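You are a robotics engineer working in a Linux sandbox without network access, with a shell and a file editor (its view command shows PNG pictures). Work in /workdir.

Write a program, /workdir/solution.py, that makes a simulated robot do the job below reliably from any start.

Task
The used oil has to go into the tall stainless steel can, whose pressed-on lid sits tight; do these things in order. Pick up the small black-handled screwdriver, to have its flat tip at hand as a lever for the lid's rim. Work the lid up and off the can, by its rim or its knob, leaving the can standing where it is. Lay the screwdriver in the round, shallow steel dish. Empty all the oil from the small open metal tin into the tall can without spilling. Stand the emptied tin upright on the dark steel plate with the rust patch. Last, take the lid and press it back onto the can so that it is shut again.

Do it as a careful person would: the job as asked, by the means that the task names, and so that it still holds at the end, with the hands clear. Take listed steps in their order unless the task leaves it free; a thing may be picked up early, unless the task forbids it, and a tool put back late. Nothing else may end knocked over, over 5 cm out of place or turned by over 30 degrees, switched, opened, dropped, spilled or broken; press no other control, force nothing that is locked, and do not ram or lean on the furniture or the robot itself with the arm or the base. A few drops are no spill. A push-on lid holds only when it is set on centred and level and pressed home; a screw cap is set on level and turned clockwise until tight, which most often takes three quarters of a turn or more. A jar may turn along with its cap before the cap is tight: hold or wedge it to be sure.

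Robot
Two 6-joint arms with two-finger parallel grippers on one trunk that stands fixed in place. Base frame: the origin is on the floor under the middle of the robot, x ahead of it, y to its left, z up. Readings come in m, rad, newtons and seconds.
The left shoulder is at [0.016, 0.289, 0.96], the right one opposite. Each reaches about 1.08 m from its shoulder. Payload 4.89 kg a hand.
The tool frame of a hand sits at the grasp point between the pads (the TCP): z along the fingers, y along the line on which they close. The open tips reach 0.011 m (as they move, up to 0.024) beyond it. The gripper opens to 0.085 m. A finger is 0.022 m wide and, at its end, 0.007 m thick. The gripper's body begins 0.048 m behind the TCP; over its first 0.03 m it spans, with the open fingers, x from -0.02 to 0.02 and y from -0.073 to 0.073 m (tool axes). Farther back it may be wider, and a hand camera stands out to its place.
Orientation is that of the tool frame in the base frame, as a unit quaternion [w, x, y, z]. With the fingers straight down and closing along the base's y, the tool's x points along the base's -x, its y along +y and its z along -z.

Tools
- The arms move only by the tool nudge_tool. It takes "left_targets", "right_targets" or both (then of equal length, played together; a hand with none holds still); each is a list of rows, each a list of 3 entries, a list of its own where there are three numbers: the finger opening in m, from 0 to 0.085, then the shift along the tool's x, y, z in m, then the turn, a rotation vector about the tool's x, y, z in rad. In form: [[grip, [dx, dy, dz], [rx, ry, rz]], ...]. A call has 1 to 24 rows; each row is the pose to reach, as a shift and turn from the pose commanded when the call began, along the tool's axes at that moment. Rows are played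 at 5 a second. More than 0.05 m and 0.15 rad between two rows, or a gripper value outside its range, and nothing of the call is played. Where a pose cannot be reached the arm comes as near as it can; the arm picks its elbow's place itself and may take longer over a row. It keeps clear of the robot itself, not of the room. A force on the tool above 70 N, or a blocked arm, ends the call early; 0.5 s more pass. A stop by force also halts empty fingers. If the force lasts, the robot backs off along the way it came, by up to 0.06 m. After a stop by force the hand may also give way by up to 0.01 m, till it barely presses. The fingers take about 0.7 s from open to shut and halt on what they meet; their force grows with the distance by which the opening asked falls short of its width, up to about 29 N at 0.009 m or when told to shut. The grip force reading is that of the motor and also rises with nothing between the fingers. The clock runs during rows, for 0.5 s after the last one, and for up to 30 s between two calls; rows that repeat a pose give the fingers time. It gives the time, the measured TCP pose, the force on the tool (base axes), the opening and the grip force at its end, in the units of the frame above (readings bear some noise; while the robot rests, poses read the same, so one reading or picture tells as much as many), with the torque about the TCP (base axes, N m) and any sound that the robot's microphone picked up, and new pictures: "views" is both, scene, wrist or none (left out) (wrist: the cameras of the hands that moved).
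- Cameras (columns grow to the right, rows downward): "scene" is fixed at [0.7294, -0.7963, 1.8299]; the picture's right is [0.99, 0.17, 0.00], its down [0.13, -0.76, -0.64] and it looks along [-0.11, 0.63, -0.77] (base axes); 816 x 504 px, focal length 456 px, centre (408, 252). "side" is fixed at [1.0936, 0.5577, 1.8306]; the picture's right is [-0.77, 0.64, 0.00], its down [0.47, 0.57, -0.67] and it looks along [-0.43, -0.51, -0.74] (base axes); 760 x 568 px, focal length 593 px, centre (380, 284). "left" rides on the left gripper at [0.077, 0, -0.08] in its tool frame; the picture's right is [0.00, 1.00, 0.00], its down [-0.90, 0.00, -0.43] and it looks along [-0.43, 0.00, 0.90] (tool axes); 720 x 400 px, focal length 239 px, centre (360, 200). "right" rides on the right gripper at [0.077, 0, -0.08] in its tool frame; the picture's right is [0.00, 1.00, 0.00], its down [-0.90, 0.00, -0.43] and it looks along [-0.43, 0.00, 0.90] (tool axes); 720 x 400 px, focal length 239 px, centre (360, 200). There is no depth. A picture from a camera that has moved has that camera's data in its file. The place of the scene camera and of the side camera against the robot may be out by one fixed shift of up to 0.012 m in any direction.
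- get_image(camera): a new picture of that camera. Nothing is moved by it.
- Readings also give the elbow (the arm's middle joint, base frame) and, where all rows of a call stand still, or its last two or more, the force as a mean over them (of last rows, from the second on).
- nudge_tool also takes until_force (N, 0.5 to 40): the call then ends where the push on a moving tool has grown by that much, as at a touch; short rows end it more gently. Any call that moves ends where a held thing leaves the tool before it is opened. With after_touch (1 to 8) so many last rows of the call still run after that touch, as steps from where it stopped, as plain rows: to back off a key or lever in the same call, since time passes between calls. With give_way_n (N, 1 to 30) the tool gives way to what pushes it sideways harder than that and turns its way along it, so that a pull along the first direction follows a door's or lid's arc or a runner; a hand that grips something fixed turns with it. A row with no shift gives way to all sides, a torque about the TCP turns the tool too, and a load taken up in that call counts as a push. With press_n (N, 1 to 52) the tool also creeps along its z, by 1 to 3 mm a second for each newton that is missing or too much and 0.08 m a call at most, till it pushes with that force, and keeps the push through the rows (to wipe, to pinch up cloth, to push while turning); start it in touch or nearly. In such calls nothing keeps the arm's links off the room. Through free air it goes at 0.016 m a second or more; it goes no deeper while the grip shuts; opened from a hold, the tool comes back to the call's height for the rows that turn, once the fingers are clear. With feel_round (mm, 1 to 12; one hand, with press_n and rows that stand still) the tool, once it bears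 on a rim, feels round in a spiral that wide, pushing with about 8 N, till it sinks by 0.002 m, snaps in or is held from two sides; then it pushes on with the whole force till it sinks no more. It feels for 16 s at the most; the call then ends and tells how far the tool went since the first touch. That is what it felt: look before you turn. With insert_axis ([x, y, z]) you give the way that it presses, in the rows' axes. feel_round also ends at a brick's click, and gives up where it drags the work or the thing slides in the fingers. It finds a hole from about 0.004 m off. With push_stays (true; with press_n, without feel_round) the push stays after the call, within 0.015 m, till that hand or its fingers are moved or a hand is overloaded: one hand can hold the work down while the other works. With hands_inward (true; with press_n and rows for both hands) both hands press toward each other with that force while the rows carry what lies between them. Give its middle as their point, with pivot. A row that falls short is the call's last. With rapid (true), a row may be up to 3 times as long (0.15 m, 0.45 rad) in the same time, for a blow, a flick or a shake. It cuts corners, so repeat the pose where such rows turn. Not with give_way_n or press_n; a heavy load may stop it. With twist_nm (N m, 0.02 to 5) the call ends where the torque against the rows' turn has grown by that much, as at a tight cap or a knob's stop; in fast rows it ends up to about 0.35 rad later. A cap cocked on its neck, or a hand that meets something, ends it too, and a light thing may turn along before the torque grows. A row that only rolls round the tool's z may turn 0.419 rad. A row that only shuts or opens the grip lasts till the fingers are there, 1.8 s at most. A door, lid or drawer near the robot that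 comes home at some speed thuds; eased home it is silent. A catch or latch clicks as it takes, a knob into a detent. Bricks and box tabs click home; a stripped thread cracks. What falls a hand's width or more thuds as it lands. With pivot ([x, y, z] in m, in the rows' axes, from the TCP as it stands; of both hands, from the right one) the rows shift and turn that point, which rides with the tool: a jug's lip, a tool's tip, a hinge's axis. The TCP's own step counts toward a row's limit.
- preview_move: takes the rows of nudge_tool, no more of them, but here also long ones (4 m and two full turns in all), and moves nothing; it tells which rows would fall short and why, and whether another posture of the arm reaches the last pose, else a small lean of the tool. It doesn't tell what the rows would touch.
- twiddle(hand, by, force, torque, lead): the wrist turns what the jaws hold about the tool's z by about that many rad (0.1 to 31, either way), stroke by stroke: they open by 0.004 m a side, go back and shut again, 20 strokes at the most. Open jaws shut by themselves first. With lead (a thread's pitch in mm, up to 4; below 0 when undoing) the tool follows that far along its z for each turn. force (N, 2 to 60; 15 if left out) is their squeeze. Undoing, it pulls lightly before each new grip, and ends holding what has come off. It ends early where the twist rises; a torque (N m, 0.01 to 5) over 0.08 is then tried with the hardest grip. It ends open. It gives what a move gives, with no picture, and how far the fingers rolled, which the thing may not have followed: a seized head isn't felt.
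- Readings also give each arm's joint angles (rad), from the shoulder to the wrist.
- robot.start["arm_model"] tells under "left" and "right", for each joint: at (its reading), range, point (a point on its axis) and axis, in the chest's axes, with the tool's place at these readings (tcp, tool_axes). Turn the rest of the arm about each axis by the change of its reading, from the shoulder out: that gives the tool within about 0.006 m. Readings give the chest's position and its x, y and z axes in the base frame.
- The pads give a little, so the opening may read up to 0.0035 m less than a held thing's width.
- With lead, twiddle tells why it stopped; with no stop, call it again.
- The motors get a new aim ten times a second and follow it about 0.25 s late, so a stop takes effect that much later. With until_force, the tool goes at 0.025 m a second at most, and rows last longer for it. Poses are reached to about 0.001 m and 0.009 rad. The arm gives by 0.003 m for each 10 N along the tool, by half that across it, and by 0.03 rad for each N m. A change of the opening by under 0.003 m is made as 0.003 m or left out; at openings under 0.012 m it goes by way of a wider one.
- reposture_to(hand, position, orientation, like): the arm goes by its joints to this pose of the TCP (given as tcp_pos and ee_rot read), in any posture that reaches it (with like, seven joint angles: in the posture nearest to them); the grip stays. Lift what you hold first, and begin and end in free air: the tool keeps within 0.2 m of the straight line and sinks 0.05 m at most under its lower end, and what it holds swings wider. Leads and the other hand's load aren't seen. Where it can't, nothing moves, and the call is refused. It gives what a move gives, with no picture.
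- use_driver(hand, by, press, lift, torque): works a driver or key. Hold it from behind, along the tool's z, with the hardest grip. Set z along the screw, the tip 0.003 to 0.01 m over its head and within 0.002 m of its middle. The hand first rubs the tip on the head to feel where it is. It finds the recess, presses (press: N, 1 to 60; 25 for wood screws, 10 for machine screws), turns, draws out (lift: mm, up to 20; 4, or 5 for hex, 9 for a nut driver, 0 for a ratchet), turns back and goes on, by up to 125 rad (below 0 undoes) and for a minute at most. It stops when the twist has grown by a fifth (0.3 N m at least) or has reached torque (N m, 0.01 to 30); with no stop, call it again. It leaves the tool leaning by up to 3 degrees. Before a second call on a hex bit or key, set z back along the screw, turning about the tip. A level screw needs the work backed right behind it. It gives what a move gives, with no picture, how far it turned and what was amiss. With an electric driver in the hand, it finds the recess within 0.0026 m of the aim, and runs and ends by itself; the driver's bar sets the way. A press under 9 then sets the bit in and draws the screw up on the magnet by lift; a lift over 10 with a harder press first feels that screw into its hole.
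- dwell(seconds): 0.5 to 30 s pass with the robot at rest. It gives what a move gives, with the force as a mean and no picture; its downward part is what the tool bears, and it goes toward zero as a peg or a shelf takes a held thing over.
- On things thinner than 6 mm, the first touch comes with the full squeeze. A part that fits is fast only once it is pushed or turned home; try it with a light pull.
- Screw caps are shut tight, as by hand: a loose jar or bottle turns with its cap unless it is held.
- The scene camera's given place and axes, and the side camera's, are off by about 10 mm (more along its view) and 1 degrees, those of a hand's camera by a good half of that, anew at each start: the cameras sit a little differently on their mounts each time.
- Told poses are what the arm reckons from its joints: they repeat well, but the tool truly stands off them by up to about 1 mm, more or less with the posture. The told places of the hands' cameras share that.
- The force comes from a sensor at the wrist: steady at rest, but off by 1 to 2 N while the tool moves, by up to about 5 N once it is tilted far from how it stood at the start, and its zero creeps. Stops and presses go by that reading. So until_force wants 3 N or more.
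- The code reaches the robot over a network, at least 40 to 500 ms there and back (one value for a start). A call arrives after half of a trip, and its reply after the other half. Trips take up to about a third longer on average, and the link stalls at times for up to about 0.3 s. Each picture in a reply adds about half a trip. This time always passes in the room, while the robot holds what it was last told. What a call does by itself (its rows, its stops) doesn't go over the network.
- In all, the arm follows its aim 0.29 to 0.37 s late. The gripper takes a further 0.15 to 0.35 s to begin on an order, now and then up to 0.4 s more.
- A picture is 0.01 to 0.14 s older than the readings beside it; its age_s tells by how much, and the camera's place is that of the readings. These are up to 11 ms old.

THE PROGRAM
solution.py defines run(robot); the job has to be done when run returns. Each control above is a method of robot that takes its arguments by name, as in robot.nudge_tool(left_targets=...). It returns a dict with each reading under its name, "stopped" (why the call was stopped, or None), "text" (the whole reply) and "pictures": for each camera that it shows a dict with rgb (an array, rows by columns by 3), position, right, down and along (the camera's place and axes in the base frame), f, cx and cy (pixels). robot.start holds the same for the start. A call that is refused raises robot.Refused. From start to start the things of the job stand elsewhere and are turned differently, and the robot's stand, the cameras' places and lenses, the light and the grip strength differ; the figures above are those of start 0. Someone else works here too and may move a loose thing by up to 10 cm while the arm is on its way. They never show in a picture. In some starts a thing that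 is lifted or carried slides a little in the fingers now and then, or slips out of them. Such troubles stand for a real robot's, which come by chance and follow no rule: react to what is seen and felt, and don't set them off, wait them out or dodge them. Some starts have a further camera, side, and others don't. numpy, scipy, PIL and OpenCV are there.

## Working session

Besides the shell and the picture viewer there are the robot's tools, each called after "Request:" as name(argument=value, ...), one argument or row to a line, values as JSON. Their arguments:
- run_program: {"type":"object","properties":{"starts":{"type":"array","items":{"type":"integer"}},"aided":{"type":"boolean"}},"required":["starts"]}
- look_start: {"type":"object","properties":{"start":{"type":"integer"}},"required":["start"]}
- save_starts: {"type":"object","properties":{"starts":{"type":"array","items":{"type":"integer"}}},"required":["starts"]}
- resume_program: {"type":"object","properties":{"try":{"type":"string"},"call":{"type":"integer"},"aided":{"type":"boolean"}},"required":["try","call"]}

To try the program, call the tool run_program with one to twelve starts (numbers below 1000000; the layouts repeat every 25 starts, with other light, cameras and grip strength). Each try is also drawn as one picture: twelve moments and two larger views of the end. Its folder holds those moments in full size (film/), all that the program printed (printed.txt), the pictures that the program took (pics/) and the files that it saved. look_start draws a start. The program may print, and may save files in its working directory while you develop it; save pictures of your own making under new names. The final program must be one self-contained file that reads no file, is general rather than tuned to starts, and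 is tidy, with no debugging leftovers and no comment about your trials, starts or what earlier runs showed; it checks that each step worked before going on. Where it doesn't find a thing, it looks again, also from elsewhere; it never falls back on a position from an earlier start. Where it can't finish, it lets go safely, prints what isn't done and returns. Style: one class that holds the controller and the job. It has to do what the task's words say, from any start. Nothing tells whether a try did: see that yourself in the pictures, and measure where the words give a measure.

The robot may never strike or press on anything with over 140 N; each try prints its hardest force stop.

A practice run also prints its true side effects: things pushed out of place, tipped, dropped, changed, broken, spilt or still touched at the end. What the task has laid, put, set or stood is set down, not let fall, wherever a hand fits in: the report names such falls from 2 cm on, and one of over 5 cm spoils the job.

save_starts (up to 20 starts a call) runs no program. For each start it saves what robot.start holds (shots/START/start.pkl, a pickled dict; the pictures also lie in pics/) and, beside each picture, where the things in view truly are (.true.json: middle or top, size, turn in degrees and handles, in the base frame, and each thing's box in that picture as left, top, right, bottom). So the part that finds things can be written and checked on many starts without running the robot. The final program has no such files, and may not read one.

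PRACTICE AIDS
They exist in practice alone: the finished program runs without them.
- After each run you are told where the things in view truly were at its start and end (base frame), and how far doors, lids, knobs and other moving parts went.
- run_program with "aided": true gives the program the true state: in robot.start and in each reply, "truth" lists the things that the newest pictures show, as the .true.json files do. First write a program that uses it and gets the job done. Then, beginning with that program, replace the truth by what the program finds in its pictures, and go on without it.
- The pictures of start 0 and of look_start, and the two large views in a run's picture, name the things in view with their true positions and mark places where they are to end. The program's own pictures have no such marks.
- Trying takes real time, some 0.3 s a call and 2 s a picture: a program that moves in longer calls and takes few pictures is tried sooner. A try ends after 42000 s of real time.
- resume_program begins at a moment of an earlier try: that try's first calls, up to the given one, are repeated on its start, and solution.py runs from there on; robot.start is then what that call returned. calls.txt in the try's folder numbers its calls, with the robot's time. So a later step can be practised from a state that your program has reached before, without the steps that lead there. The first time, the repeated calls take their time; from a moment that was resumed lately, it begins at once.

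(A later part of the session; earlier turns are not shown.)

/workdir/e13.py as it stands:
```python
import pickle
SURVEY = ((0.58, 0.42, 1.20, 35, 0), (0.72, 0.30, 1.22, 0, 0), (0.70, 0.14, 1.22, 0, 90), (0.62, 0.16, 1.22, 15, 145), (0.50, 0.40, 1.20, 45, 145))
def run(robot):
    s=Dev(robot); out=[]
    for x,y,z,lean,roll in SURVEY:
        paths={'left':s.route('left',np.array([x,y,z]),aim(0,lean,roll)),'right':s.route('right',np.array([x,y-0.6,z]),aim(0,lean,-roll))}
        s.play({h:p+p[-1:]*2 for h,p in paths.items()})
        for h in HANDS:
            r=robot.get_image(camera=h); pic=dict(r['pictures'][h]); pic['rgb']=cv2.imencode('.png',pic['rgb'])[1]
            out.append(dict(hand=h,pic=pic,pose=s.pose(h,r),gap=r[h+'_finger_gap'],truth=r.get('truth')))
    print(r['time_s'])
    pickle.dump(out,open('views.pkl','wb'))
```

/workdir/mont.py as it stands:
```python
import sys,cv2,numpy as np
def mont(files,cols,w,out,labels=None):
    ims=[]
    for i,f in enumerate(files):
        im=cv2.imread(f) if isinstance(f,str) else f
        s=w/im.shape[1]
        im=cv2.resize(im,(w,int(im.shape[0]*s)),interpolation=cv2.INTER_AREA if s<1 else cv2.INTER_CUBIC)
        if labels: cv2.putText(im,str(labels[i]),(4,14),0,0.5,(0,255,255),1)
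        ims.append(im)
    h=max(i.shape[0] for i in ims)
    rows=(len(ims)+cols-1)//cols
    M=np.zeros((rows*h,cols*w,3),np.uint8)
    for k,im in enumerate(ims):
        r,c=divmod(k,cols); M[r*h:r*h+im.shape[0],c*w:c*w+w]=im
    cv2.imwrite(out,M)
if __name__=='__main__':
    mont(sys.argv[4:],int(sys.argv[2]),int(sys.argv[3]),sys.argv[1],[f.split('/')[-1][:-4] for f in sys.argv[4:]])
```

Request:
run_program(
  starts=[0,1,2,3,4,5,6,7,8,9,10,11],
  aided=true,
)

```text
start 0: the program crashed; ended at 3 s after 2 calls; force stops 0; side effects: none; picture: runs/022_start0/film.png
truly, at the start (base frame, m): small screwdriver middle [0.696, -0.101, 0.886], turned 99.0 degrees; stainless rag can middle [0.851, 0.011, 0.971], turned 83.0 degrees; steel parts dish middle [0.757, -0.436, 0.901], turned -166.0 degrees; open oil tin middle [0.725, 0.203, 0.901], turned -106.0 degrees; rusty steel plate middle [0.752, 0.38, 0.885], turned 12.0 degrees; rag can lid middle [0.851, 0.011, 1.064], turned 83.0 degrees
truly, at the end (base frame, m): small screwdriver middle [0.696, -0.101, 0.886], turned 99.0 degrees; stainless rag can middle [0.851, 0.011, 0.971], turned 83.0 degrees; steel parts dish middle [0.757, -0.436, 0.901], turned -166.0 degrees; open oil tin middle [0.725, 0.203, 0.901], turned -106.0 degrees; rusty steel plate middle [0.752, 0.38, 0.885], turned 12.0 degrees; rag can lid middle [0.851, 0.011, 1.064], turned 83.0 degrees
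Traceback (most recent call last):
  File "solution.py", line 357, in run
    out.append(dict(hand=h,pic=pic,pose=s.pose(h,r),gap=r[h+'_finger_gap'],truth=r.get('truth')))
                                        ~~~~~~^^^^^
  File "solution.py", line 83, in pose
    w, *axis = reply[hand + "_ee_rot"]
               ~~~~~^^^^^^^^^^^^^^^^^^
KeyError: 'left_ee_rot'

start 1: the program crashed; ended at 3 s after 2 calls; force stops 0; side effects: none; picture: runs/022_start1/film.png
truly, at the start (base frame, m): small screwdriver middle [0.633, -0.141, 0.886], turned -12.0 degrees; stainless rag can middle [0.689, 0.021, 0.971], turned 3.0 degrees; steel parts dish middle [0.799, -0.501, 0.901], turned 0.0 degrees; open oil tin middle [0.579, 0.173, 0.901], turned 166.0 degrees; rusty steel plate middle [0.599, 0.387, 0.885], turned -73.0 degrees; rag can lid middle [0.689, 0.021, 1.064], turned 3.0 degrees
truly, at the end (base frame, m): small screwdriver middle [0.633, -0.141, 0.886], turned -12.0 degrees; stainless rag can middle [0.689, 0.021, 0.971], turned 3.0 degrees; steel parts dish middle [0.799, -0.501, 0.901], turned 0.0 degrees; open oil tin middle [0.579, 0.173, 0.901], turned 166.0 degrees; rusty steel plate middle [0.599, 0.387, 0.885], turned -73.0 degrees; rag can lid middle [0.689, 0.021, 1.064], turned 3.0 degrees; rough steel block middle [0.88, -0.06, 0.895], turned -90.0 degrees; coarse buffing disc middle [0.895, -0.225, 0.885], turned -90.0 degrees
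Traceback (most recent call last):
  File "solution.py", line 357, in run
    out.append(dict(hand=h,pic=pic,pose=s.pose(h,r),gap=r[h+'_finger_gap'],truth=r.get('truth')))
                                        ~~~~~~^^^^^
  File "solution.py", line 83, in pose
    w, *axis = reply[hand + "_ee_rot"]
               ~~~~~^^^^^^^^^^^^^^^^^^
KeyError: 'left_ee_rot'

start 2: the program crashed; ended at 4 s after 2 calls; force stops 0; side effects: none; picture: runs/022_start2/film.png
truly, at the start (base frame, m): small screwdriver middle [0.764, -0.205, 0.886], turned 144.0 degrees; stainless rag can middle [0.804, 0.1, 0.971], turned -8.0 degrees; steel parts dish middle [0.749, -0.534, 0.901], turned -166.0 degrees; open oil tin middle [0.727, 0.278, 0.901], turned -26.0 degrees; rusty steel plate middle [0.817, 0.539, 0.885], turned 74.0 degrees; rag can lid middle [0.804, 0.1, 1.064], turned -8.0 degrees
truly, at the end (base frame, m): small screwdriver middle [0.764, -0.205, 0.886], turned 144.0 degrees; stainless rag can middle [0.804, 0.1, 0.971], turned -8.0 degrees; steel parts dish middle [0.749, -0.534, 0.901], turned -166.0 degrees; open oil tin middle [0.727, 0.278, 0.901], turned -26.0 degrees; rusty steel plate middle [0.817, 0.539, 0.885], turned 74.0 degrees; rag can lid middle [0.804, 0.1, 1.064], turned -8.0 degrees
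Traceback (most recent call last):
  File "solution.py", line 357, in run
    out.append(dict(hand=h,pic=pic,pose=s.pose(h,r),gap=r[h+'_finger_gap'],truth=r.get('truth')))
                                        ~~~~~~^^^^^
  File "solution.py", line 83, in pose
    w, *axis = reply[hand + "_ee_rot"]
               ~~~~~^^^^^^^^^^^^^^^^^^
KeyError: 'left_ee_rot'

start 3: the program crashed; ended at 3 s after 2 calls; force stops 0; side effects: none; picture: runs/022_start3/film.png
truly, at the start (base frame, m): small screwdriver middle [0.61, -0.34, 0.886], turned 40.0 degrees; stainless rag can middle [0.71, 0.01, 0.971], turned -106.0 degrees; steel parts dish middle [0.621, -0.497, 0.901], turned -121.0 degrees; open oil tin middle [0.621, 0.227, 0.901], turned 53.0 degrees; rusty steel plate middle [0.683, 0.39, 0.885], turned 27.0 degrees; rag can lid middle [0.71, 0.01, 1.064], turned -106.0 degrees
truly, at the end (base frame, m): small screwdriver middle [0.61, -0.34, 0.886], turned 40.0 degrees; stainless rag can middle [0.71, 0.01, 0.971], turned -106.0 degrees; steel parts dish middle [0.621, -0.497, 0.901], turned -121.0 degrees; open oil tin middle [0.621, 0.227, 0.901], turned 53.0 degrees; rusty steel plate middle [0.683, 0.39, 0.885], turned 27.0 degrees; rag can lid middle [0.71, 0.01, 1.064], turned -106.0 degrees; rough steel block middle [0.88, -0.06, 0.895], turned -90.0 degrees; coarse buffing disc middle [0.895, -0.225, 0.885], turned -90.0 degrees
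Traceback (most recent call last):
  File "solution.py", line 357, in run
    out.append(dict(hand=h,pic=pic,pose=s.pose(h,r),gap=r[h+'_finger_gap'],truth=r.get('truth')))
                                        ~~~~~~^^^^^
  File "solution.py", line 83, in pose
    w, *axis = reply[hand + "_ee_rot"]
               ~~~~~^^^^^^^^^^^^^^^^^^
KeyError: 'left_ee_rot'

start 4: the program crashed; ended at 4 s after 2 calls; force stops 0; side effects: none; picture: runs/022_start4/film.png
truly, at the start (base frame, m): small screwdriver middle [0.664, -0.06, 0.886], turned -173.0 degrees; stainless rag can middle [0.706, 0.235, 0.971], turned -139.0 degrees; steel parts dish middle [0.699, -0.345, 0.901], turned 125.0 degrees; open oil tin middle [0.617, 0.039, 0.901], turned 22.0 degrees; rusty steel plate middle [0.651, 0.422, 0.885], turned -146.0 degrees; rag can lid middle [0.706, 0.235, 1.064], turned -139.0 degrees
truly, at the end (base frame, m): small screwdriver middle [0.664, -0.06, 0.886], turned -173.0 degrees; stainless rag can middle [0.706, 0.235, 0.971], turned -139.0 degrees; steel parts dish middle [0.699, -0.345, 0.901], turned 125.0 degrees; open oil tin middle [0.617, 0.039, 0.901], turned 22.0 degrees; rusty steel plate middle [0.651, 0.422, 0.885], turned -146.0 degrees; rag can lid middle [0.706, 0.235, 1.064], turned -139.0 degrees; bright steel plate middle [0.875, 0.325, 0.886], turned -101.0 degrees; medium buffing disc middle [0.872, -0.285, 0.885], turned -90.0 degrees; coarse buffing disc middle [0.895, -0.175, 0.885], turned -90.0 degrees
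Traceback (most recent call last):
  File "solution.py", line 357, in run
    out.append(dict(hand=h,pic=pic,pose=s.pose(h,r),gap=r[h+'_finger_gap'],truth=r.get('truth')))
                                        ~~~~~~^^^^^
  File "solution.py", line 83, in pose
    w, *axis = reply[hand + "_ee_rot"]
               ~~~~~^^^^^^^^^^^^^^^^^^
KeyError: 'left_ee_rot'

start 5: the program crashed; ended at 4 s after 2 calls; force stops 0; side effects: none; picture: runs/022_start5/film.png
truly, at the start (base frame, m): small screwdriver middle [0.578, -0.289, 0.886], turned -85.0 degrees; stainless rag can middle [0.649, -0.092, 0.971], turned 47.0 degrees; steel parts dish middle [0.686, -0.28, 0.901], turned 81.0 degrees; open oil tin middle [0.674, 0.133, 0.901], turned 49.0 degrees; rusty steel plate middle [0.624, 0.413, 0.885], turned 42.0 degrees; rag can lid middle [0.649, -0.092, 1.064], turned 47.0 degrees
truly, at the end (base frame, m): small screwdriver middle [0.578, -0.289, 0.886], turned -85.0 degrees; stainless rag can middle [0.649, -0.092, 0.971], turned 47.0 degrees; steel parts dish middle [0.686, -0.28, 0.901], turned 81.0 degrees; open oil tin middle [0.674, 0.133, 0.901], turned 49.0 degrees; rusty steel plate middle [0.624, 0.413, 0.885], turned 42.0 degrees; rag can lid middle [0.649, -0.092, 1.064], turned 47.0 degrees; rough steel block middle [0.88, -0.11, 0.895], turned -90.0 degrees
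Traceback (most recent call last):
  File "solution.py", line 357, in run
    out.append(dict(hand=h,pic=pic,pose=s.pose(h,r),gap=r[h+'_finger_gap'],truth=r.get('truth')))
                                        ~~~~~~^^^^^
  File "solution.py", line 83, in pose
    w, *axis = reply[hand + "_ee_rot"]
               ~~~~~^^^^^^^^^^^^^^^^^^
KeyError: 'left_ee_rot'

start 6: the program crashed; ended at 4 s after 2 calls; force stops 0; side effects: none; picture: runs/022_start6/film.png
truly, at the start (base frame, m): small screwdriver middle [0.642, -0.138, 0.886], turned 151.0 degrees; stainless rag can middle [0.733, 0.11, 0.971], turned -11.0 degrees; steel parts dish middle [0.765, -0.448, 0.901], turned 25.0 degrees; open oil tin middle [0.694, 0.376, 0.901], turned 27.0 degrees; rusty steel plate middle [0.657, 0.56, 0.885], turned 87.0 degrees; rag can lid middle [0.733, 0.11, 1.064], turned -11.0 degrees
truly, at the end (base frame, m): small screwdriver middle [0.642, -0.138, 0.886], turned 151.0 degrees; stainless rag can middle [0.733, 0.11, 0.971], turned -11.0 degrees; steel parts dish middle [0.765, -0.448, 0.901], turned 25.0 degrees; open oil tin middle [0.694, 0.376, 0.901], turned 27.0 degrees; rusty steel plate middle [0.657, 0.56, 0.885], turned 87.0 degrees; rag can lid middle [0.733, 0.11, 1.064], turned -11.0 degrees
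Traceback (most recent call last):
  File "solution.py", line 357, in run
    out.append(dict(hand=h,pic=pic,pose=s.pose(h,r),gap=r[h+'_finger_gap'],truth=r.get('truth')))
                                        ~~~~~~^^^^^
  File "solution.py", line 83, in pose
    w, *axis = reply[hand + "_ee_rot"]
               ~~~~~^^^^^^^^^^^^^^^^^^
KeyError: 'left_ee_rot'

start 7: the program crashed; ended at 4 s after 2 calls; force stops 0; side effects: none; picture: runs/022_start7/film.png
truly, at the start (base frame, m): small screwdriver middle [0.68, -0.138, 0.886], turned 20.0 degrees; stainless rag can middle [0.743, -0.019, 0.971], turned -138.0 degrees; steel parts dish middle [0.702, -0.391, 0.901], turned 45.0 degrees; open oil tin middle [0.758, 0.187, 0.901], turned -89.0 degrees; rusty steel plate middle [0.711, 0.383, 0.885], turned 172.0 degrees; rag can lid middle [0.743, -0.019, 1.064], turned -138.0 degrees
truly, at the end (base frame, m): small screwdriver middle [0.68, -0.138, 0.886], turned 20.0 degrees; stainless rag can middle [0.743, -0.019, 0.971], turned -138.0 degrees; steel parts dish middle [0.702, -0.391, 0.901], turned 45.0 degrees; open oil tin middle [0.758, 0.187, 0.901], turned -89.0 degrees; rusty steel plate middle [0.711, 0.383, 0.885], turned 172.0 degrees; rag can lid middle [0.743, -0.019, 1.064], turned -138.0 degrees
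Traceback (most recent call last):
  File "solution.py", line 357, in run
    out.append(dict(hand=h,pic=pic,pose=s.pose(h,r),gap=r[h+'_finger_gap'],truth=r.get('truth')))
                                        ~~~~~~^^^^^
  File "solution.py", line 83, in pose
    w, *axis = reply[hand + "_ee_rot"]
               ~~~~~^^^^^^^^^^^^^^^^^^
KeyError: 'left_ee_rot'

start 8: the program crashed; ended at 4 s after 2 calls; force stops 0; side effects: none; picture: runs/022_start8/film.png
truly, at the start (base frame, m): small screwdriver middle [0.658, -0.043, 0.886], turned 125.0 degrees; stainless rag can middle [0.794, 0.124, 0.971], turned 20.0 degrees; steel parts dish middle [0.651, -0.238, 0.901], turned 152.0 degrees; open oil tin middle [0.605, 0.04, 0.901], turned -1.0 degrees; rusty steel plate middle [0.7, 0.447, 0.885], turned 45.0 degrees; rag can lid middle [0.794, 0.124, 1.064], turned 20.0 degrees
truly, at the end (base frame, m): small screwdriver middle [0.658, -0.043, 0.886], turned 125.0 degrees; stainless rag can middle [0.794, 0.124, 0.971], turned 20.0 degrees; steel parts dish middle [0.651, -0.238, 0.901], turned 152.0 degrees; open oil tin middle [0.605, 0.04, 0.901], turned -1.0 degrees; rusty steel plate middle [0.7, 0.447, 0.885], turned 45.0 degrees; rag can lid middle [0.794, 0.124, 1.064], turned 20.0 degrees; bright steel plate middle [0.875, 0.325, 0.886], turned -101.0 degrees; medium buffing disc middle [0.872, -0.285, 0.885], turned -90.0 degrees; coarse buffing disc middle [0.895, -0.175, 0.885], turned -90.0 degrees
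Traceback (most recent call last):
  File "solution.py", line 357, in run
    out.append(dict(hand=h,pic=pic,pose=s.pose(h,r),gap=r[h+'_finger_gap'],truth=r.get('truth')))
                                        ~~~~~~^^^^^
  File "solution.py", line 83, in pose
    w, *axis = reply[hand + "_ee_rot"]
               ~~~~~^^^^^^^^^^^^^^^^^^
KeyError: 'left_ee_rot'

start 9: the program crashed; ended at 4 s after 2 calls; force stops 0; side effects: none; picture: runs/022_start9/film.png
truly, at the start (base frame, m): small screwdriver middle [0.742, -0.104, 0.886], turned -16.0 degrees; stainless rag can middle [0.799, 0.018, 0.971], turned 170.0 degrees; steel parts dish middle [0.779, -0.432, 0.901], turned -120.0 degrees; open oil tin middle [0.733, 0.192, 0.901], turned -17.0 degrees; rusty steel plate middle [0.754, 0.52, 0.885], turned -66.0 degrees; rag can lid middle [0.799, 0.018, 1.064], turned 170.0 degrees
truly, at the end (base frame, m): small screwdriver middle [0.742, -0.104, 0.886], turned -16.0 degrees; stainless rag can middle [0.799, 0.018, 0.971], turned 170.0 degrees; steel parts dish middle [0.779, -0.432, 0.901], turned -120.0 degrees; open oil tin middle [0.733, 0.192, 0.901], turned -17.0 degrees; rusty steel plate middle [0.754, 0.52, 0.885], turned -66.0 degrees; rag can lid middle [0.799, 0.018, 1.064], turned 170.0 degrees
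Traceback (most recent call last):
  File "solution.py", line 357, in run
    out.append(dict(hand=h,pic=pic,pose=s.pose(h,r),gap=r[h+'_finger_gap'],truth=r.get('truth')))
                                        ~~~~~~^^^^^
  File "solution.py", line 83, in pose
    w, *axis = reply[hand + "_ee_rot"]
               ~~~~~^^^^^^^^^^^^^^^^^^
KeyError: 'left_ee_rot'

start 10: the program crashed; ended at 4 s after 2 calls; force stops 0; side effects: none; picture: runs/022_start10/film.png
truly, at the start (base frame, m): small screwdriver middle [0.74, -0.075, 0.886], turned 57.0 degrees; stainless rag can middle [0.796, 0.16, 0.971], turned 10.0 degrees; steel parts dish middle [0.73, -0.347, 0.901], turned 80.0 degrees; open oil tin middle [0.644, 0.247, 0.901], turned 32.0 degrees; rusty steel plate middle [0.815, 0.513, 0.885], turned -74.0 degrees; rag can lid middle [0.796, 0.16, 1.064], turned 10.0 degrees
truly, at the end (base frame, m): small screwdriver middle [0.74, -0.075, 0.886], turned 57.0 degrees; stainless rag can middle [0.796, 0.16, 0.971], turned 10.0 degrees; steel parts dish middle [0.73, -0.347, 0.901], turned 80.0 degrees; open oil tin middle [0.644, 0.247, 0.901], turned 32.0 degrees; rusty steel plate middle [0.815, 0.513, 0.885], turned -74.0 degrees; rag can lid middle [0.796, 0.16, 1.064], turned 10.0 degrees
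Traceback (most recent call last):
  File "solution.py", line 357, in run
    out.append(dict(hand=h,pic=pic,pose=s.pose(h,r),gap=r[h+'_finger_gap'],truth=r.get('truth')))
                                        ~~~~~~^^^^^
  File "solution.py", line 83, in pose
    w, *axis = reply[hand + "_ee_rot"]
               ~~~~~^^^^^^^^^^^^^^^^^^
KeyError: 'left_ee_rot'

start 11: the program crashed; ended at 4 s after 2 calls; force stops 0; side effects: none; picture: runs/022_start11/film.png
truly, at the start (base frame, m): small screwdriver middle [0.701, -0.187, 0.886], turned -60.0 degrees; stainless rag can middle [0.736, -0.017, 0.971], turned 35.0 degrees; steel parts dish middle [0.744, -0.345, 0.901], turned 11.0 degrees; open oil tin middle [0.696, 0.154, 0.901], turned 155.0 degrees; rusty steel plate middle [0.749, 0.507, 0.885], turned -95.0 degrees; rag can lid middle [0.736, -0.017, 1.064], turned 35.0 degrees
truly, at the end (base frame, m): small screwdriver middle [0.701, -0.187, 0.886], turned -60.0 degrees; stainless rag can middle [0.736, -0.017, 0.971], turned 35.0 degrees; steel parts dish middle [0.744, -0.345, 0.901], turned 11.0 degrees; open oil tin middle [0.696, 0.154, 0.901], turned 155.0 degrees; rusty steel plate middle [0.749, 0.507, 0.885], turned -95.0 degrees; rag can lid middle [0.736, -0.017, 1.064], turned 35.0 degrees
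Traceback (most recent call last):
  File "solution.py", line 357, in run
    out.append(dict(hand=h,pic=pic,pose=s.pose(h,r),gap=r[h+'_finger_gap'],truth=r.get('truth')))
                                        ~~~~~~^^^^^
  File "solution.py", line 83, in pose
    w, *axis = reply[hand + "_ee_rot"]
               ~~~~~^^^^^^^^^^^^^^^^^^
KeyError: 'left_ee_rot'
```

```bash
cd /workdir && sed -i "s/pose=s.pose(h,r),gap=r\[h+'_finger_gap'\]/pose=s.pose(h),gap=s.gap(h)/; s/print(r\['time_s'\])/print(s.reply['time_s'],list(r))/" e13.py && cat src/a_head.py src/b_motion.py dev0.py e13.py > solution.py; rm -rf runs/022_*
```

```text
(no output)
```

Request:
run_program(
  starts=[0],
  aided=true,
)

```text
start 0: the program ran to its end; ended at 17 s after 15 calls; force stops 0; side effects: none; picture: runs/023_start0/film.png
truly, at the start (base frame, m): small screwdriver middle [0.696, -0.101, 0.886], turned 99.0 degrees; stainless rag can middle [0.851, 0.011, 0.971], turned 83.0 degrees; steel parts dish middle [0.757, -0.436, 0.901], turned -166.0 degrees; open oil tin middle [0.725, 0.203, 0.901], turned -106.0 degrees; rusty steel plate middle [0.752, 0.38, 0.885], turned 12.0 degrees; rag can lid middle [0.851, 0.011, 1.064], turned 83.0 degrees
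truly, at the end (base frame, m): small screwdriver middle [0.696, -0.101, 0.886], turned 99.0 degrees; stainless rag can middle [0.851, 0.011, 0.971], turned 83.0 degrees; steel parts dish middle [0.757, -0.436, 0.901], turned -166.0 degrees; open oil tin middle [0.725, 0.203, 0.901], turned -106.0 degrees; rusty steel plate middle [0.752, 0.38, 0.885], turned 12.0 degrees; rag can lid middle [0.851, 0.011, 1.064], turned 83.0 degrees
truly, parts that move: vice jaw slides from -36 (shut) to 70 (open) mm: -0.4 at the start, -0.4 to -0.4 on the way, -0.4 at the end; vice handle turns from 0 (shut) to 360 (open) degrees: -39.4 at the start, -39.4 to -39.4 on the way, -39.4 at the end; vice tommy bar slides from 0 (shut) to 132 (open) mm: -0 at the start, -0 to -0 on the way, -0 at the end
16.4 ['stopped', 'text', 'taken', 'truth', 'pictures']
```

```bash
cd /workdir && ls runs/023_start0 && python3 - <<'E'
from mont import mont
import glob
mont(sorted(glob.glob('runs/023_start0/pics/0[0-9][0-9]_[lr]*.png'))[2:],2,720,'v/a.png')
E
```

```text
calls.txt
film
film.png
pics
printed.txt
solution.py
views.pkl
```

View /workdir/v/a.png

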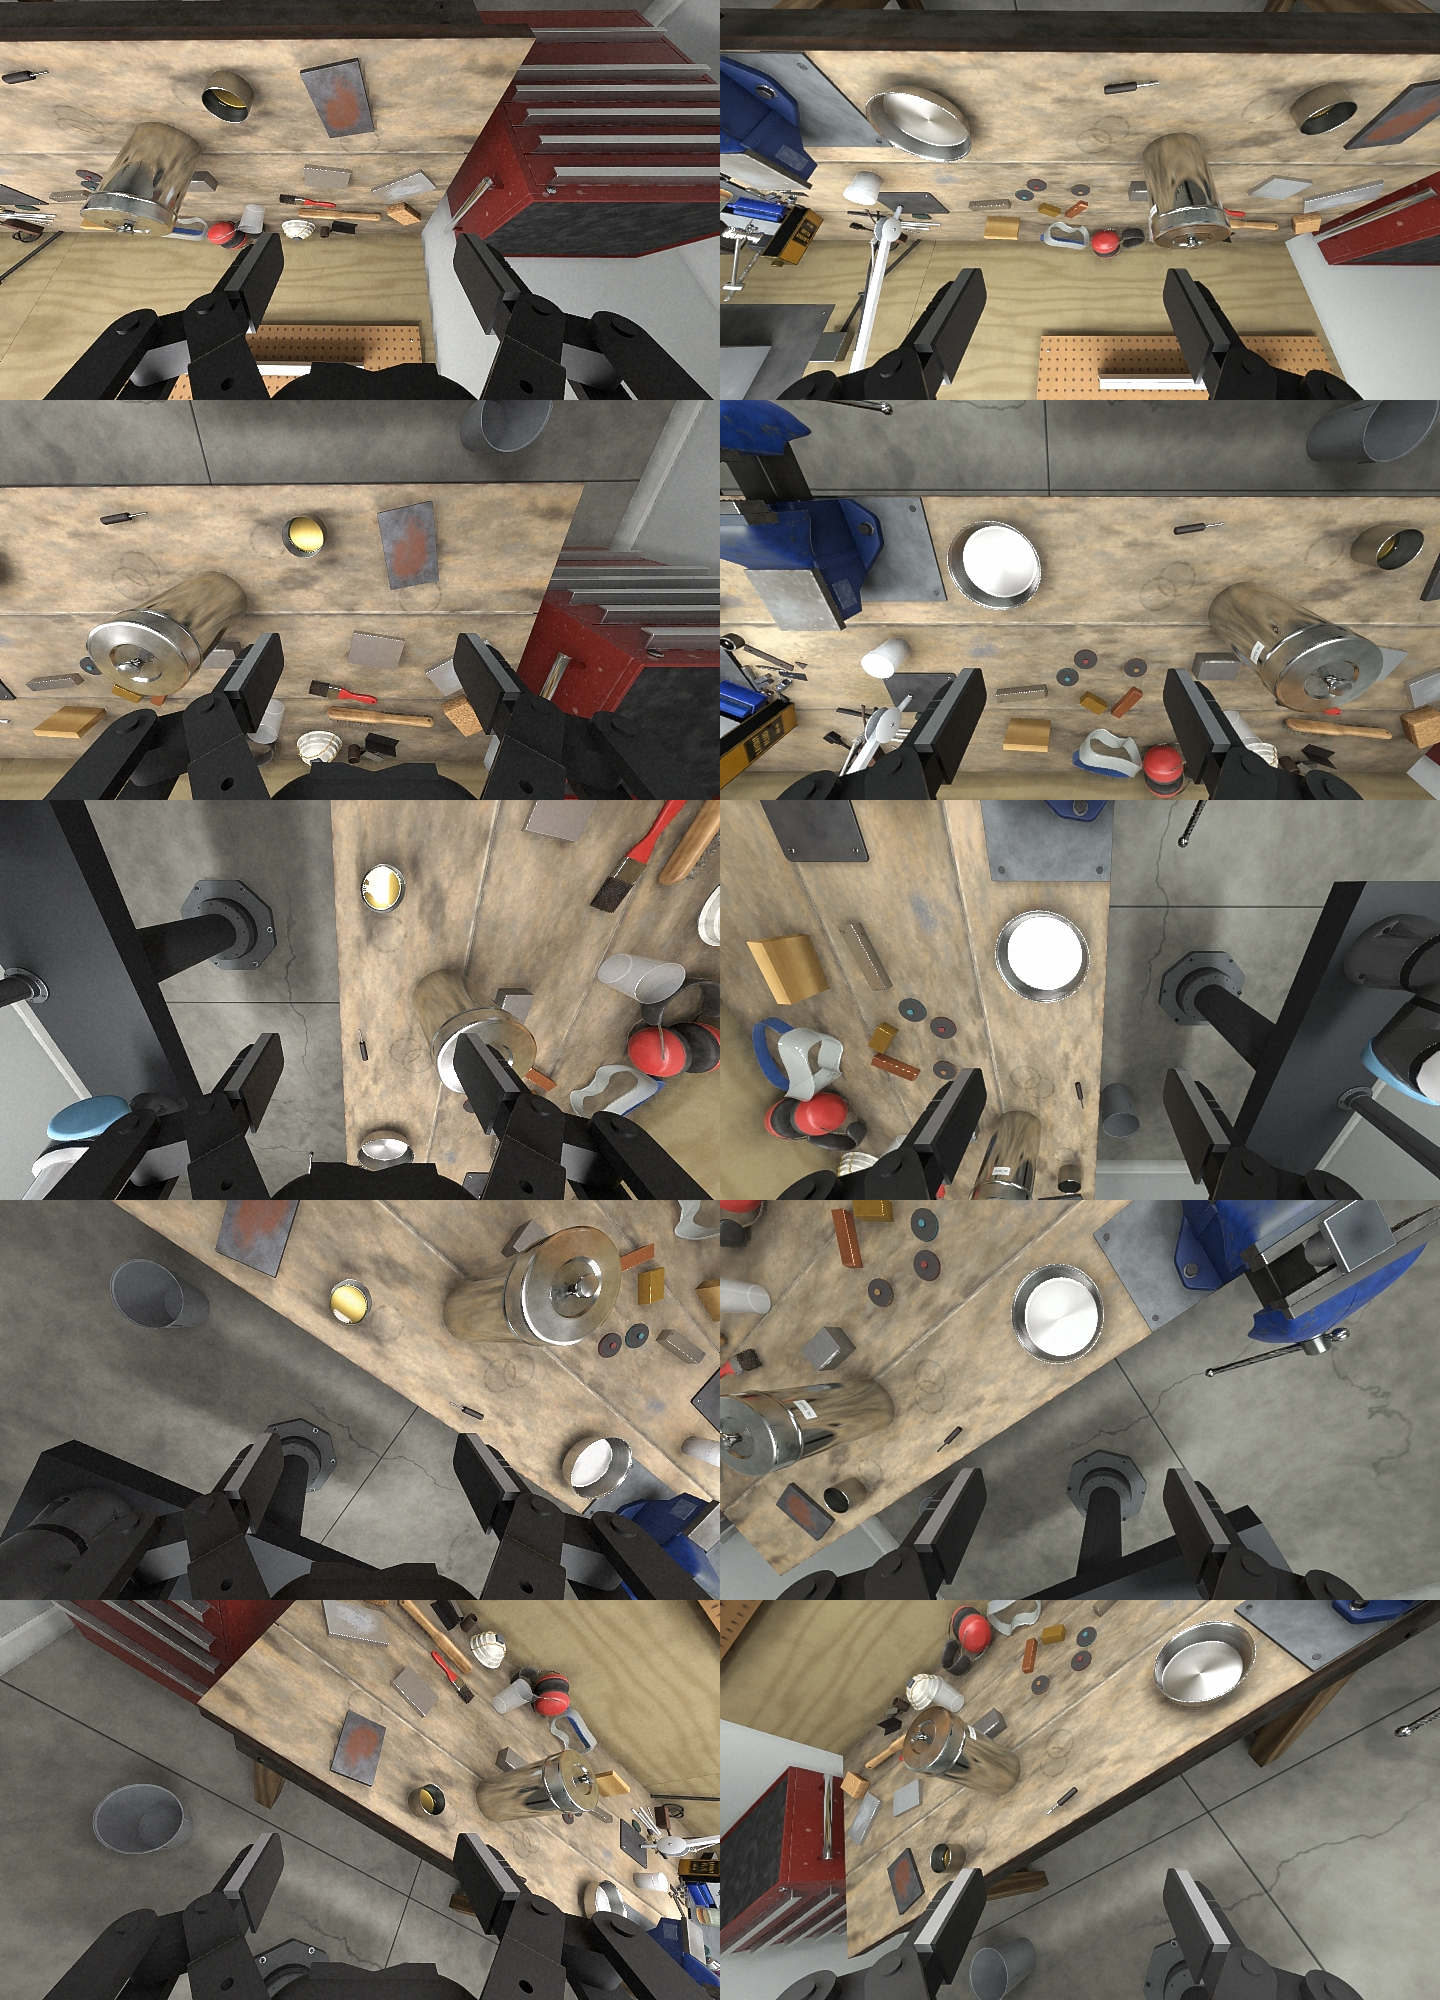

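Request:
run_program(
  starts=[1,3,4,5,8,11,14,17,19,22],
  aided=true,
)

```text
start 1: the program ran to its end; ended at 17 s after 15 calls; force stops 0; side effects: none; picture: runs/024_start1/film.png
truly, at the start (base frame, m): small screwdriver middle [0.633, -0.141, 0.886], turned -12.0 degrees; stainless rag can middle [0.689, 0.021, 0.971], turned 3.0 degrees; steel parts dish middle [0.799, -0.501, 0.901], turned 0.0 degrees; open oil tin middle [0.579, 0.173, 0.901], turned 166.0 degrees; rusty steel plate middle [0.599, 0.387, 0.885], turned -73.0 degrees; rag can lid middle [0.689, 0.021, 1.064], turned 3.0 degrees
truly, at the end (base frame, m): small screwdriver middle [0.633, -0.141, 0.886], turned -12.0 degrees; stainless rag can middle [0.689, 0.021, 0.971], turned 3.0 degrees; steel parts dish middle [0.799, -0.501, 0.901], turned 0.0 degrees; open oil tin middle [0.579, 0.173, 0.901], turned 166.0 degrees; rusty steel plate middle [0.599, 0.387, 0.885], turned -73.0 degrees; rag can lid middle [0.689, 0.021, 1.064], turned 3.0 degrees
truly, parts that move: lamp lower arm turns from -10 (shut) to 14 (open) degrees: -0 at the start, -0 to -0 on the way, -0 at the end; vice jaw slides from -36 (shut) to 70 (open) mm: -0.4 at the start, -0.4 to -0.4 on the way, -0.4 at the end
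16.9 ['stopped', 'text', 'taken', 'truth', 'pictures']

start 3: the program ran to its end; ended at 17 s after 15 calls; force stops 0; side effects: none; picture: runs/024_start3/film.png
truly, at the start (base frame, m): small screwdriver middle [0.61, -0.34, 0.886], turned 40.0 degrees; stainless rag can middle [0.71, 0.01, 0.971], turned -106.0 degrees; steel parts dish middle [0.621, -0.497, 0.901], turned -121.0 degrees; open oil tin middle [0.621, 0.227, 0.901], turned 53.0 degrees; rusty steel plate middle [0.683, 0.39, 0.885], turned 27.0 degrees; rag can lid middle [0.71, 0.01, 1.064], turned -106.0 degrees
truly, at the end (base frame, m): small screwdriver middle [0.61, -0.34, 0.886], turned 40.0 degrees; stainless rag can middle [0.71, 0.01, 0.971], turned -106.0 degrees; steel parts dish middle [0.621, -0.497, 0.901], turned -121.0 degrees; open oil tin middle [0.621, 0.227, 0.901], turned 53.0 degrees; rusty steel plate middle [0.683, 0.39, 0.885], turned 27.0 degrees; rag can lid middle [0.71, 0.01, 1.064], turned -106.0 degrees
truly, parts that move: vice jaw slides from -36 (shut) to 70 (open) mm: -0.4 at the start, -0.4 to -0.4 on the way, -0.4 at the end; lamp lower arm turns from -10 (shut) to 14 (open) degrees: -0 at the start, -0 to -0 on the way, -0 at the end
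16.9 ['stopped', 'text', 'taken', 'truth', 'pictures']

start 4: the program ran to its end; ended at 19 s after 15 calls; force stops 0; side effects: none; picture: runs/024_start4/film.png
truly, at the start (base frame, m): small screwdriver middle [0.664, -0.06, 0.886], turned -173.0 degrees; stainless rag can middle [0.706, 0.235, 0.971], turned -139.0 degrees; steel parts dish middle [0.699, -0.345, 0.901], turned 125.0 degrees; open oil tin middle [0.617, 0.039, 0.901], turned 22.0 degrees; rusty steel plate middle [0.651, 0.422, 0.885], turned -146.0 degrees; rag can lid middle [0.706, 0.235, 1.064], turned -139.0 degrees
truly, at the end (base frame, m): small screwdriver middle [0.664, -0.06, 0.886], turned -173.0 degrees; stainless rag can middle [0.706, 0.235, 0.971], turned -139.0 degrees; steel parts dish middle [0.699, -0.345, 0.901], turned 125.0 degrees; open oil tin middle [0.617, 0.039, 0.901], turned 22.0 degrees; rusty steel plate middle [0.651, 0.422, 0.885], turned -146.0 degrees; rag can lid middle [0.706, 0.235, 1.064], turned -139.0 degrees
truly, parts that move: vice jaw slides from -36 (shut) to 70 (open) mm: -0.4 at the start, -0.4 to -0.4 on the way, -0.4 at the end; lamp lower arm turns from -10 (shut) to 14 (open) degrees: -0 at the start, -0 to -0 on the way, -0 at the end; vice handle turns from 0 (shut) to 360 (open) degrees: -39.4 at the start, -39.4 to -39.4 on the way, -39.4 at the end
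18.8 ['stopped', 'text', 'taken', 'truth', 'pictures']

start 5: the program ran to its end; ended at 21 s after 15 calls; force stops 0; side effects: none; picture: runs/024_start5/film.png
truly, at the start (base frame, m): small screwdriver middle [0.578, -0.289, 0.886], turned -85.0 degrees; stainless rag can middle [0.649, -0.092, 0.971], turned 47.0 degrees; steel parts dish middle [0.686, -0.28, 0.901], turned 81.0 degrees; open oil tin middle [0.674, 0.133, 0.901], turned 49.0 degrees; rusty steel plate middle [0.624, 0.413, 0.885], turned 42.0 degrees; rag can lid middle [0.649, -0.092, 1.064], turned 47.0 degrees
truly, at the end (base frame, m): small screwdriver middle [0.578, -0.289, 0.886], turned -85.0 degrees; stainless rag can middle [0.649, -0.092, 0.971], turned 47.0 degrees; steel parts dish middle [0.686, -0.28, 0.901], turned 81.0 degrees; open oil tin middle [0.674, 0.133, 0.901], turned 49.0 degrees; rusty steel plate middle [0.624, 0.413, 0.885], turned 42.0 degrees; rag can lid middle [0.649, -0.092, 1.064], turned 47.0 degrees
20.4 ['stopped', 'text', 'taken', 'truth', 'pictures']

start 8: the program ran to its end; ended at 19 s after 15 calls; force stops 0; side effects: none; picture: runs/024_start8/film.png
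truly, at the start (base frame, m): small screwdriver middle [0.658, -0.043, 0.886], turned 125.0 degrees; stainless rag can middle [0.794, 0.124, 0.971], turned 20.0 degrees; steel parts dish middle [0.651, -0.238, 0.901], turned 152.0 degrees; open oil tin middle [0.605, 0.04, 0.901], turned -1.0 degrees; rusty steel plate middle [0.7, 0.447, 0.885], turned 45.0 degrees; rag can lid middle [0.794, 0.124, 1.064], turned 20.0 degrees
truly, at the end (base frame, m): small screwdriver middle [0.658, -0.043, 0.886], turned 125.0 degrees; stainless rag can middle [0.794, 0.124, 0.971], turned 20.0 degrees; steel parts dish middle [0.651, -0.238, 0.901], turned 152.0 degrees; open oil tin middle [0.605, 0.04, 0.901], turned -1.0 degrees; rusty steel plate middle [0.7, 0.447, 0.885], turned 45.0 degrees; rag can lid middle [0.794, 0.124, 1.064], turned 20.0 degrees
truly, parts that move: vice jaw slides from -36 (shut) to 70 (open) mm: -0.4 at the start, -0.4 to -0.4 on the way, -0.4 at the end; lamp lower arm turns from -10 (shut) to 14 (open) degrees: -0 at the start, -0 to -0 on the way, -0 at the end; vice handle turns from 0 (shut) to 360 (open) degrees: -39.4 at the start, -39.4 to -39.4 on the way, -39.4 at the end
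18.2 ['stopped', 'text', 'taken', 'truth', 'pictures']

start 11: the program ran to its end; ended at 20 s after 15 calls; force stops 0; side effects: none; picture: runs/024_start11/film.png
truly, at the start (base frame, m): small screwdriver middle [0.701, -0.187, 0.886], turned -60.0 degrees; stainless rag can middle [0.736, -0.017, 0.971], turned 35.0 degrees; steel parts dish middle [0.744, -0.345, 0.901], turned 11.0 degrees; open oil tin middle [0.696, 0.154, 0.901], turned 155.0 degrees; rusty steel plate middle [0.749, 0.507, 0.885], turned -95.0 degrees; rag can lid middle [0.736, -0.017, 1.064], turned 35.0 degrees
truly, at the end (base frame, m): small screwdriver middle [0.701, -0.187, 0.886], turned -60.0 degrees; stainless rag can middle [0.736, -0.017, 0.971], turned 35.0 degrees; steel parts dish middle [0.744, -0.345, 0.901], turned 11.0 degrees; open oil tin middle [0.696, 0.154, 0.901], turned 155.0 degrees; rusty steel plate middle [0.749, 0.507, 0.885], turned -95.0 degrees; rag can lid middle [0.736, -0.017, 1.064], turned 35.0 degrees
truly, parts that move: vice jaw slides from -36 (shut) to 70 (open) mm: -0.4 at the start, -0.4 to -0.4 on the way, -0.4 at the end; vice handle turns from 0 (shut) to 360 (open) degrees: -39.4 at the start, -39.4 to -39.4 on the way, -39.4 at the end; vice tommy bar slides from 0 (shut) to 132 (open) mm: -0 at the start, -0 to -0 on the way, -0 at the end
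19.5 ['stopped', 'text', 'taken', 'truth', 'pictures']

start 14: the program ran to its end; ended at 20 s after 15 calls; force stops 0; side effects: none; picture: runs/024_start14/film.png
truly, at the start (base frame, m): small screwdriver middle [0.719, -0.207, 0.886], turned 97.0 degrees; stainless rag can middle [0.884, 0.038, 0.971], turned 175.0 degrees; steel parts dish middle [0.757, -0.433, 0.901], turned 139.0 degrees; open oil tin middle [0.72, 0.074, 0.901], turned 96.0 degrees; rusty steel plate middle [0.811, 0.405, 0.885], turned -41.0 degrees; rag can lid middle [0.884, 0.038, 1.064], turned 175.0 degrees
truly, at the end (base frame, m): small screwdriver middle [0.719, -0.207, 0.886], turned 97.0 degrees; stainless rag can middle [0.884, 0.038, 0.971], turned 175.0 degrees; steel parts dish middle [0.757, -0.433, 0.901], turned 139.0 degrees; open oil tin middle [0.72, 0.074, 0.901], turned 96.0 degrees; rusty steel plate middle [0.811, 0.405, 0.885], turned -41.0 degrees; rag can lid middle [0.884, 0.038, 1.064], turned 175.0 degrees
truly, parts that move: vice jaw slides from -36 (shut) to 70 (open) mm: -0.4 at the start, -0.4 to -0.4 on the way, -0.4 at the end
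19.0 ['stopped', 'text', 'taken', 'truth', 'pictures']

start 17: the program ran to its end; ended at 23 s after 15 calls; force stops 0; side effects: none; picture: runs/024_start17/film.png
truly, at the start (base frame, m): small screwdriver middle [0.718, -0.194, 0.886], turned -36.0 degrees; stainless rag can middle [0.768, -0.029, 0.971], turned -2.0 degrees; steel parts dish middle [0.718, -0.378, 0.901], turned -38.0 degrees; open oil tin middle [0.593, 0.006, 0.901], turned 120.0 degrees; rusty steel plate middle [0.672, 0.283, 0.885], turned -121.0 degrees; rag can lid middle [0.768, -0.029, 1.064], turned -2.0 degrees
truly, at the end (base frame, m): small screwdriver middle [0.718, -0.194, 0.886], turned -36.0 degrees; stainless rag can middle [0.768, -0.029, 0.971], turned -2.0 degrees; steel parts dish middle [0.718, -0.378, 0.901], turned -38.0 degrees; open oil tin middle [0.593, 0.006, 0.901], turned 120.0 degrees; rusty steel plate middle [0.672, 0.283, 0.885], turned -121.0 degrees; rag can lid middle [0.768, -0.029, 1.064], turned -2.0 degrees
truly, parts that move: lamp lower arm turns from -10 (shut) to 14 (open) degrees: -0 at the start, -0 to -0 on the way, -0 at the end; vice jaw slides from -36 (shut) to 70 (open) mm: -0.4 at the start, -0.4 to -0.4 on the way, -0.4 at the end
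22.2 ['stopped', 'text', 'taken', 'truth', 'pictures']

start 19: the program ran to its end; ended at 19 s after 15 calls; force stops 0; side effects: none; picture: runs/024_start19/film.png
truly, at the start (base frame, m): small screwdriver middle [0.701, -0.125, 0.886], turned -35.0 degrees; stainless rag can middle [0.751, 0.034, 0.971], turned 83.0 degrees; steel parts dish middle [0.776, -0.362, 0.901], turned 78.0 degrees; open oil tin middle [0.817, 0.271, 0.901], turned -15.0 degrees; rusty steel plate middle [0.731, 0.574, 0.885], turned 77.0 degrees; rag can lid middle [0.751, 0.034, 1.064], turned 83.0 degrees
truly, at the end (base frame, m): small screwdriver middle [0.701, -0.125, 0.886], turned -35.0 degrees; stainless rag can middle [0.751, 0.034, 0.971], turned 83.0 degrees; steel parts dish middle [0.776, -0.362, 0.901], turned 78.0 degrees; open oil tin middle [0.817, 0.271, 0.901], turned -15.0 degrees; rusty steel plate middle [0.731, 0.574, 0.885], turned 77.0 degrees; rag can lid middle [0.751, 0.034, 1.064], turned 83.0 degrees
truly, parts that move: vice jaw slides from -36 (shut) to 70 (open) mm: -0.4 at the start, -0.4 to -0.4 on the way, -0.4 at the end; vice handle turns from 0 (shut) to 360 (open) degrees: -39.4 at the start, -39.4 to -39.4 on the way, -39.4 at the end; vice tommy bar slides from 0 (shut) to 132 (open) mm: -0 at the start, -0 to -0 on the way, -0 at the end
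18.5 ['stopped', 'text', 'taken', 'truth', 'pictures']

start 22: the program ran to its end; ended at 21 s after 15 calls; force stops 0; side effects: none; picture: runs/024_start22/film.png
truly, at the start (base frame, m): small screwdriver middle [0.699, -0.319, 0.886], turned 138.0 degrees; stainless rag can middle [0.816, -0.134, 0.971], turned 76.0 degrees; steel parts dish middle [0.713, -0.461, 0.901], turned 84.0 degrees; open oil tin middle [0.633, 0.1, 0.901], turned -111.0 degrees; rusty steel plate middle [0.77, 0.338, 0.885], turned 170.0 degrees; rag can lid middle [0.816, -0.134, 1.064], turned 76.0 degrees
truly, at the end (base frame, m): small screwdriver middle [0.699, -0.319, 0.886], turned 138.0 degrees; stainless rag can middle [0.816, -0.134, 0.971], turned 76.0 degrees; steel parts dish middle [0.713, -0.461, 0.901], turned 84.0 degrees; open oil tin middle [0.633, 0.1, 0.901], turned -111.0 degrees; rusty steel plate middle [0.77, 0.338, 0.885], turned 170.0 degrees; rag can lid middle [0.816, -0.134, 1.064], turned 76.0 degrees
truly, parts that move: vice jaw slides from -36 (shut) to 70 (open) mm: -0.4 at the start, -0.4 to -0.4 on the way, -0.4 at the end
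19.8 ['stopped', 'text', 'taken', 'truth', 'pictures']
```

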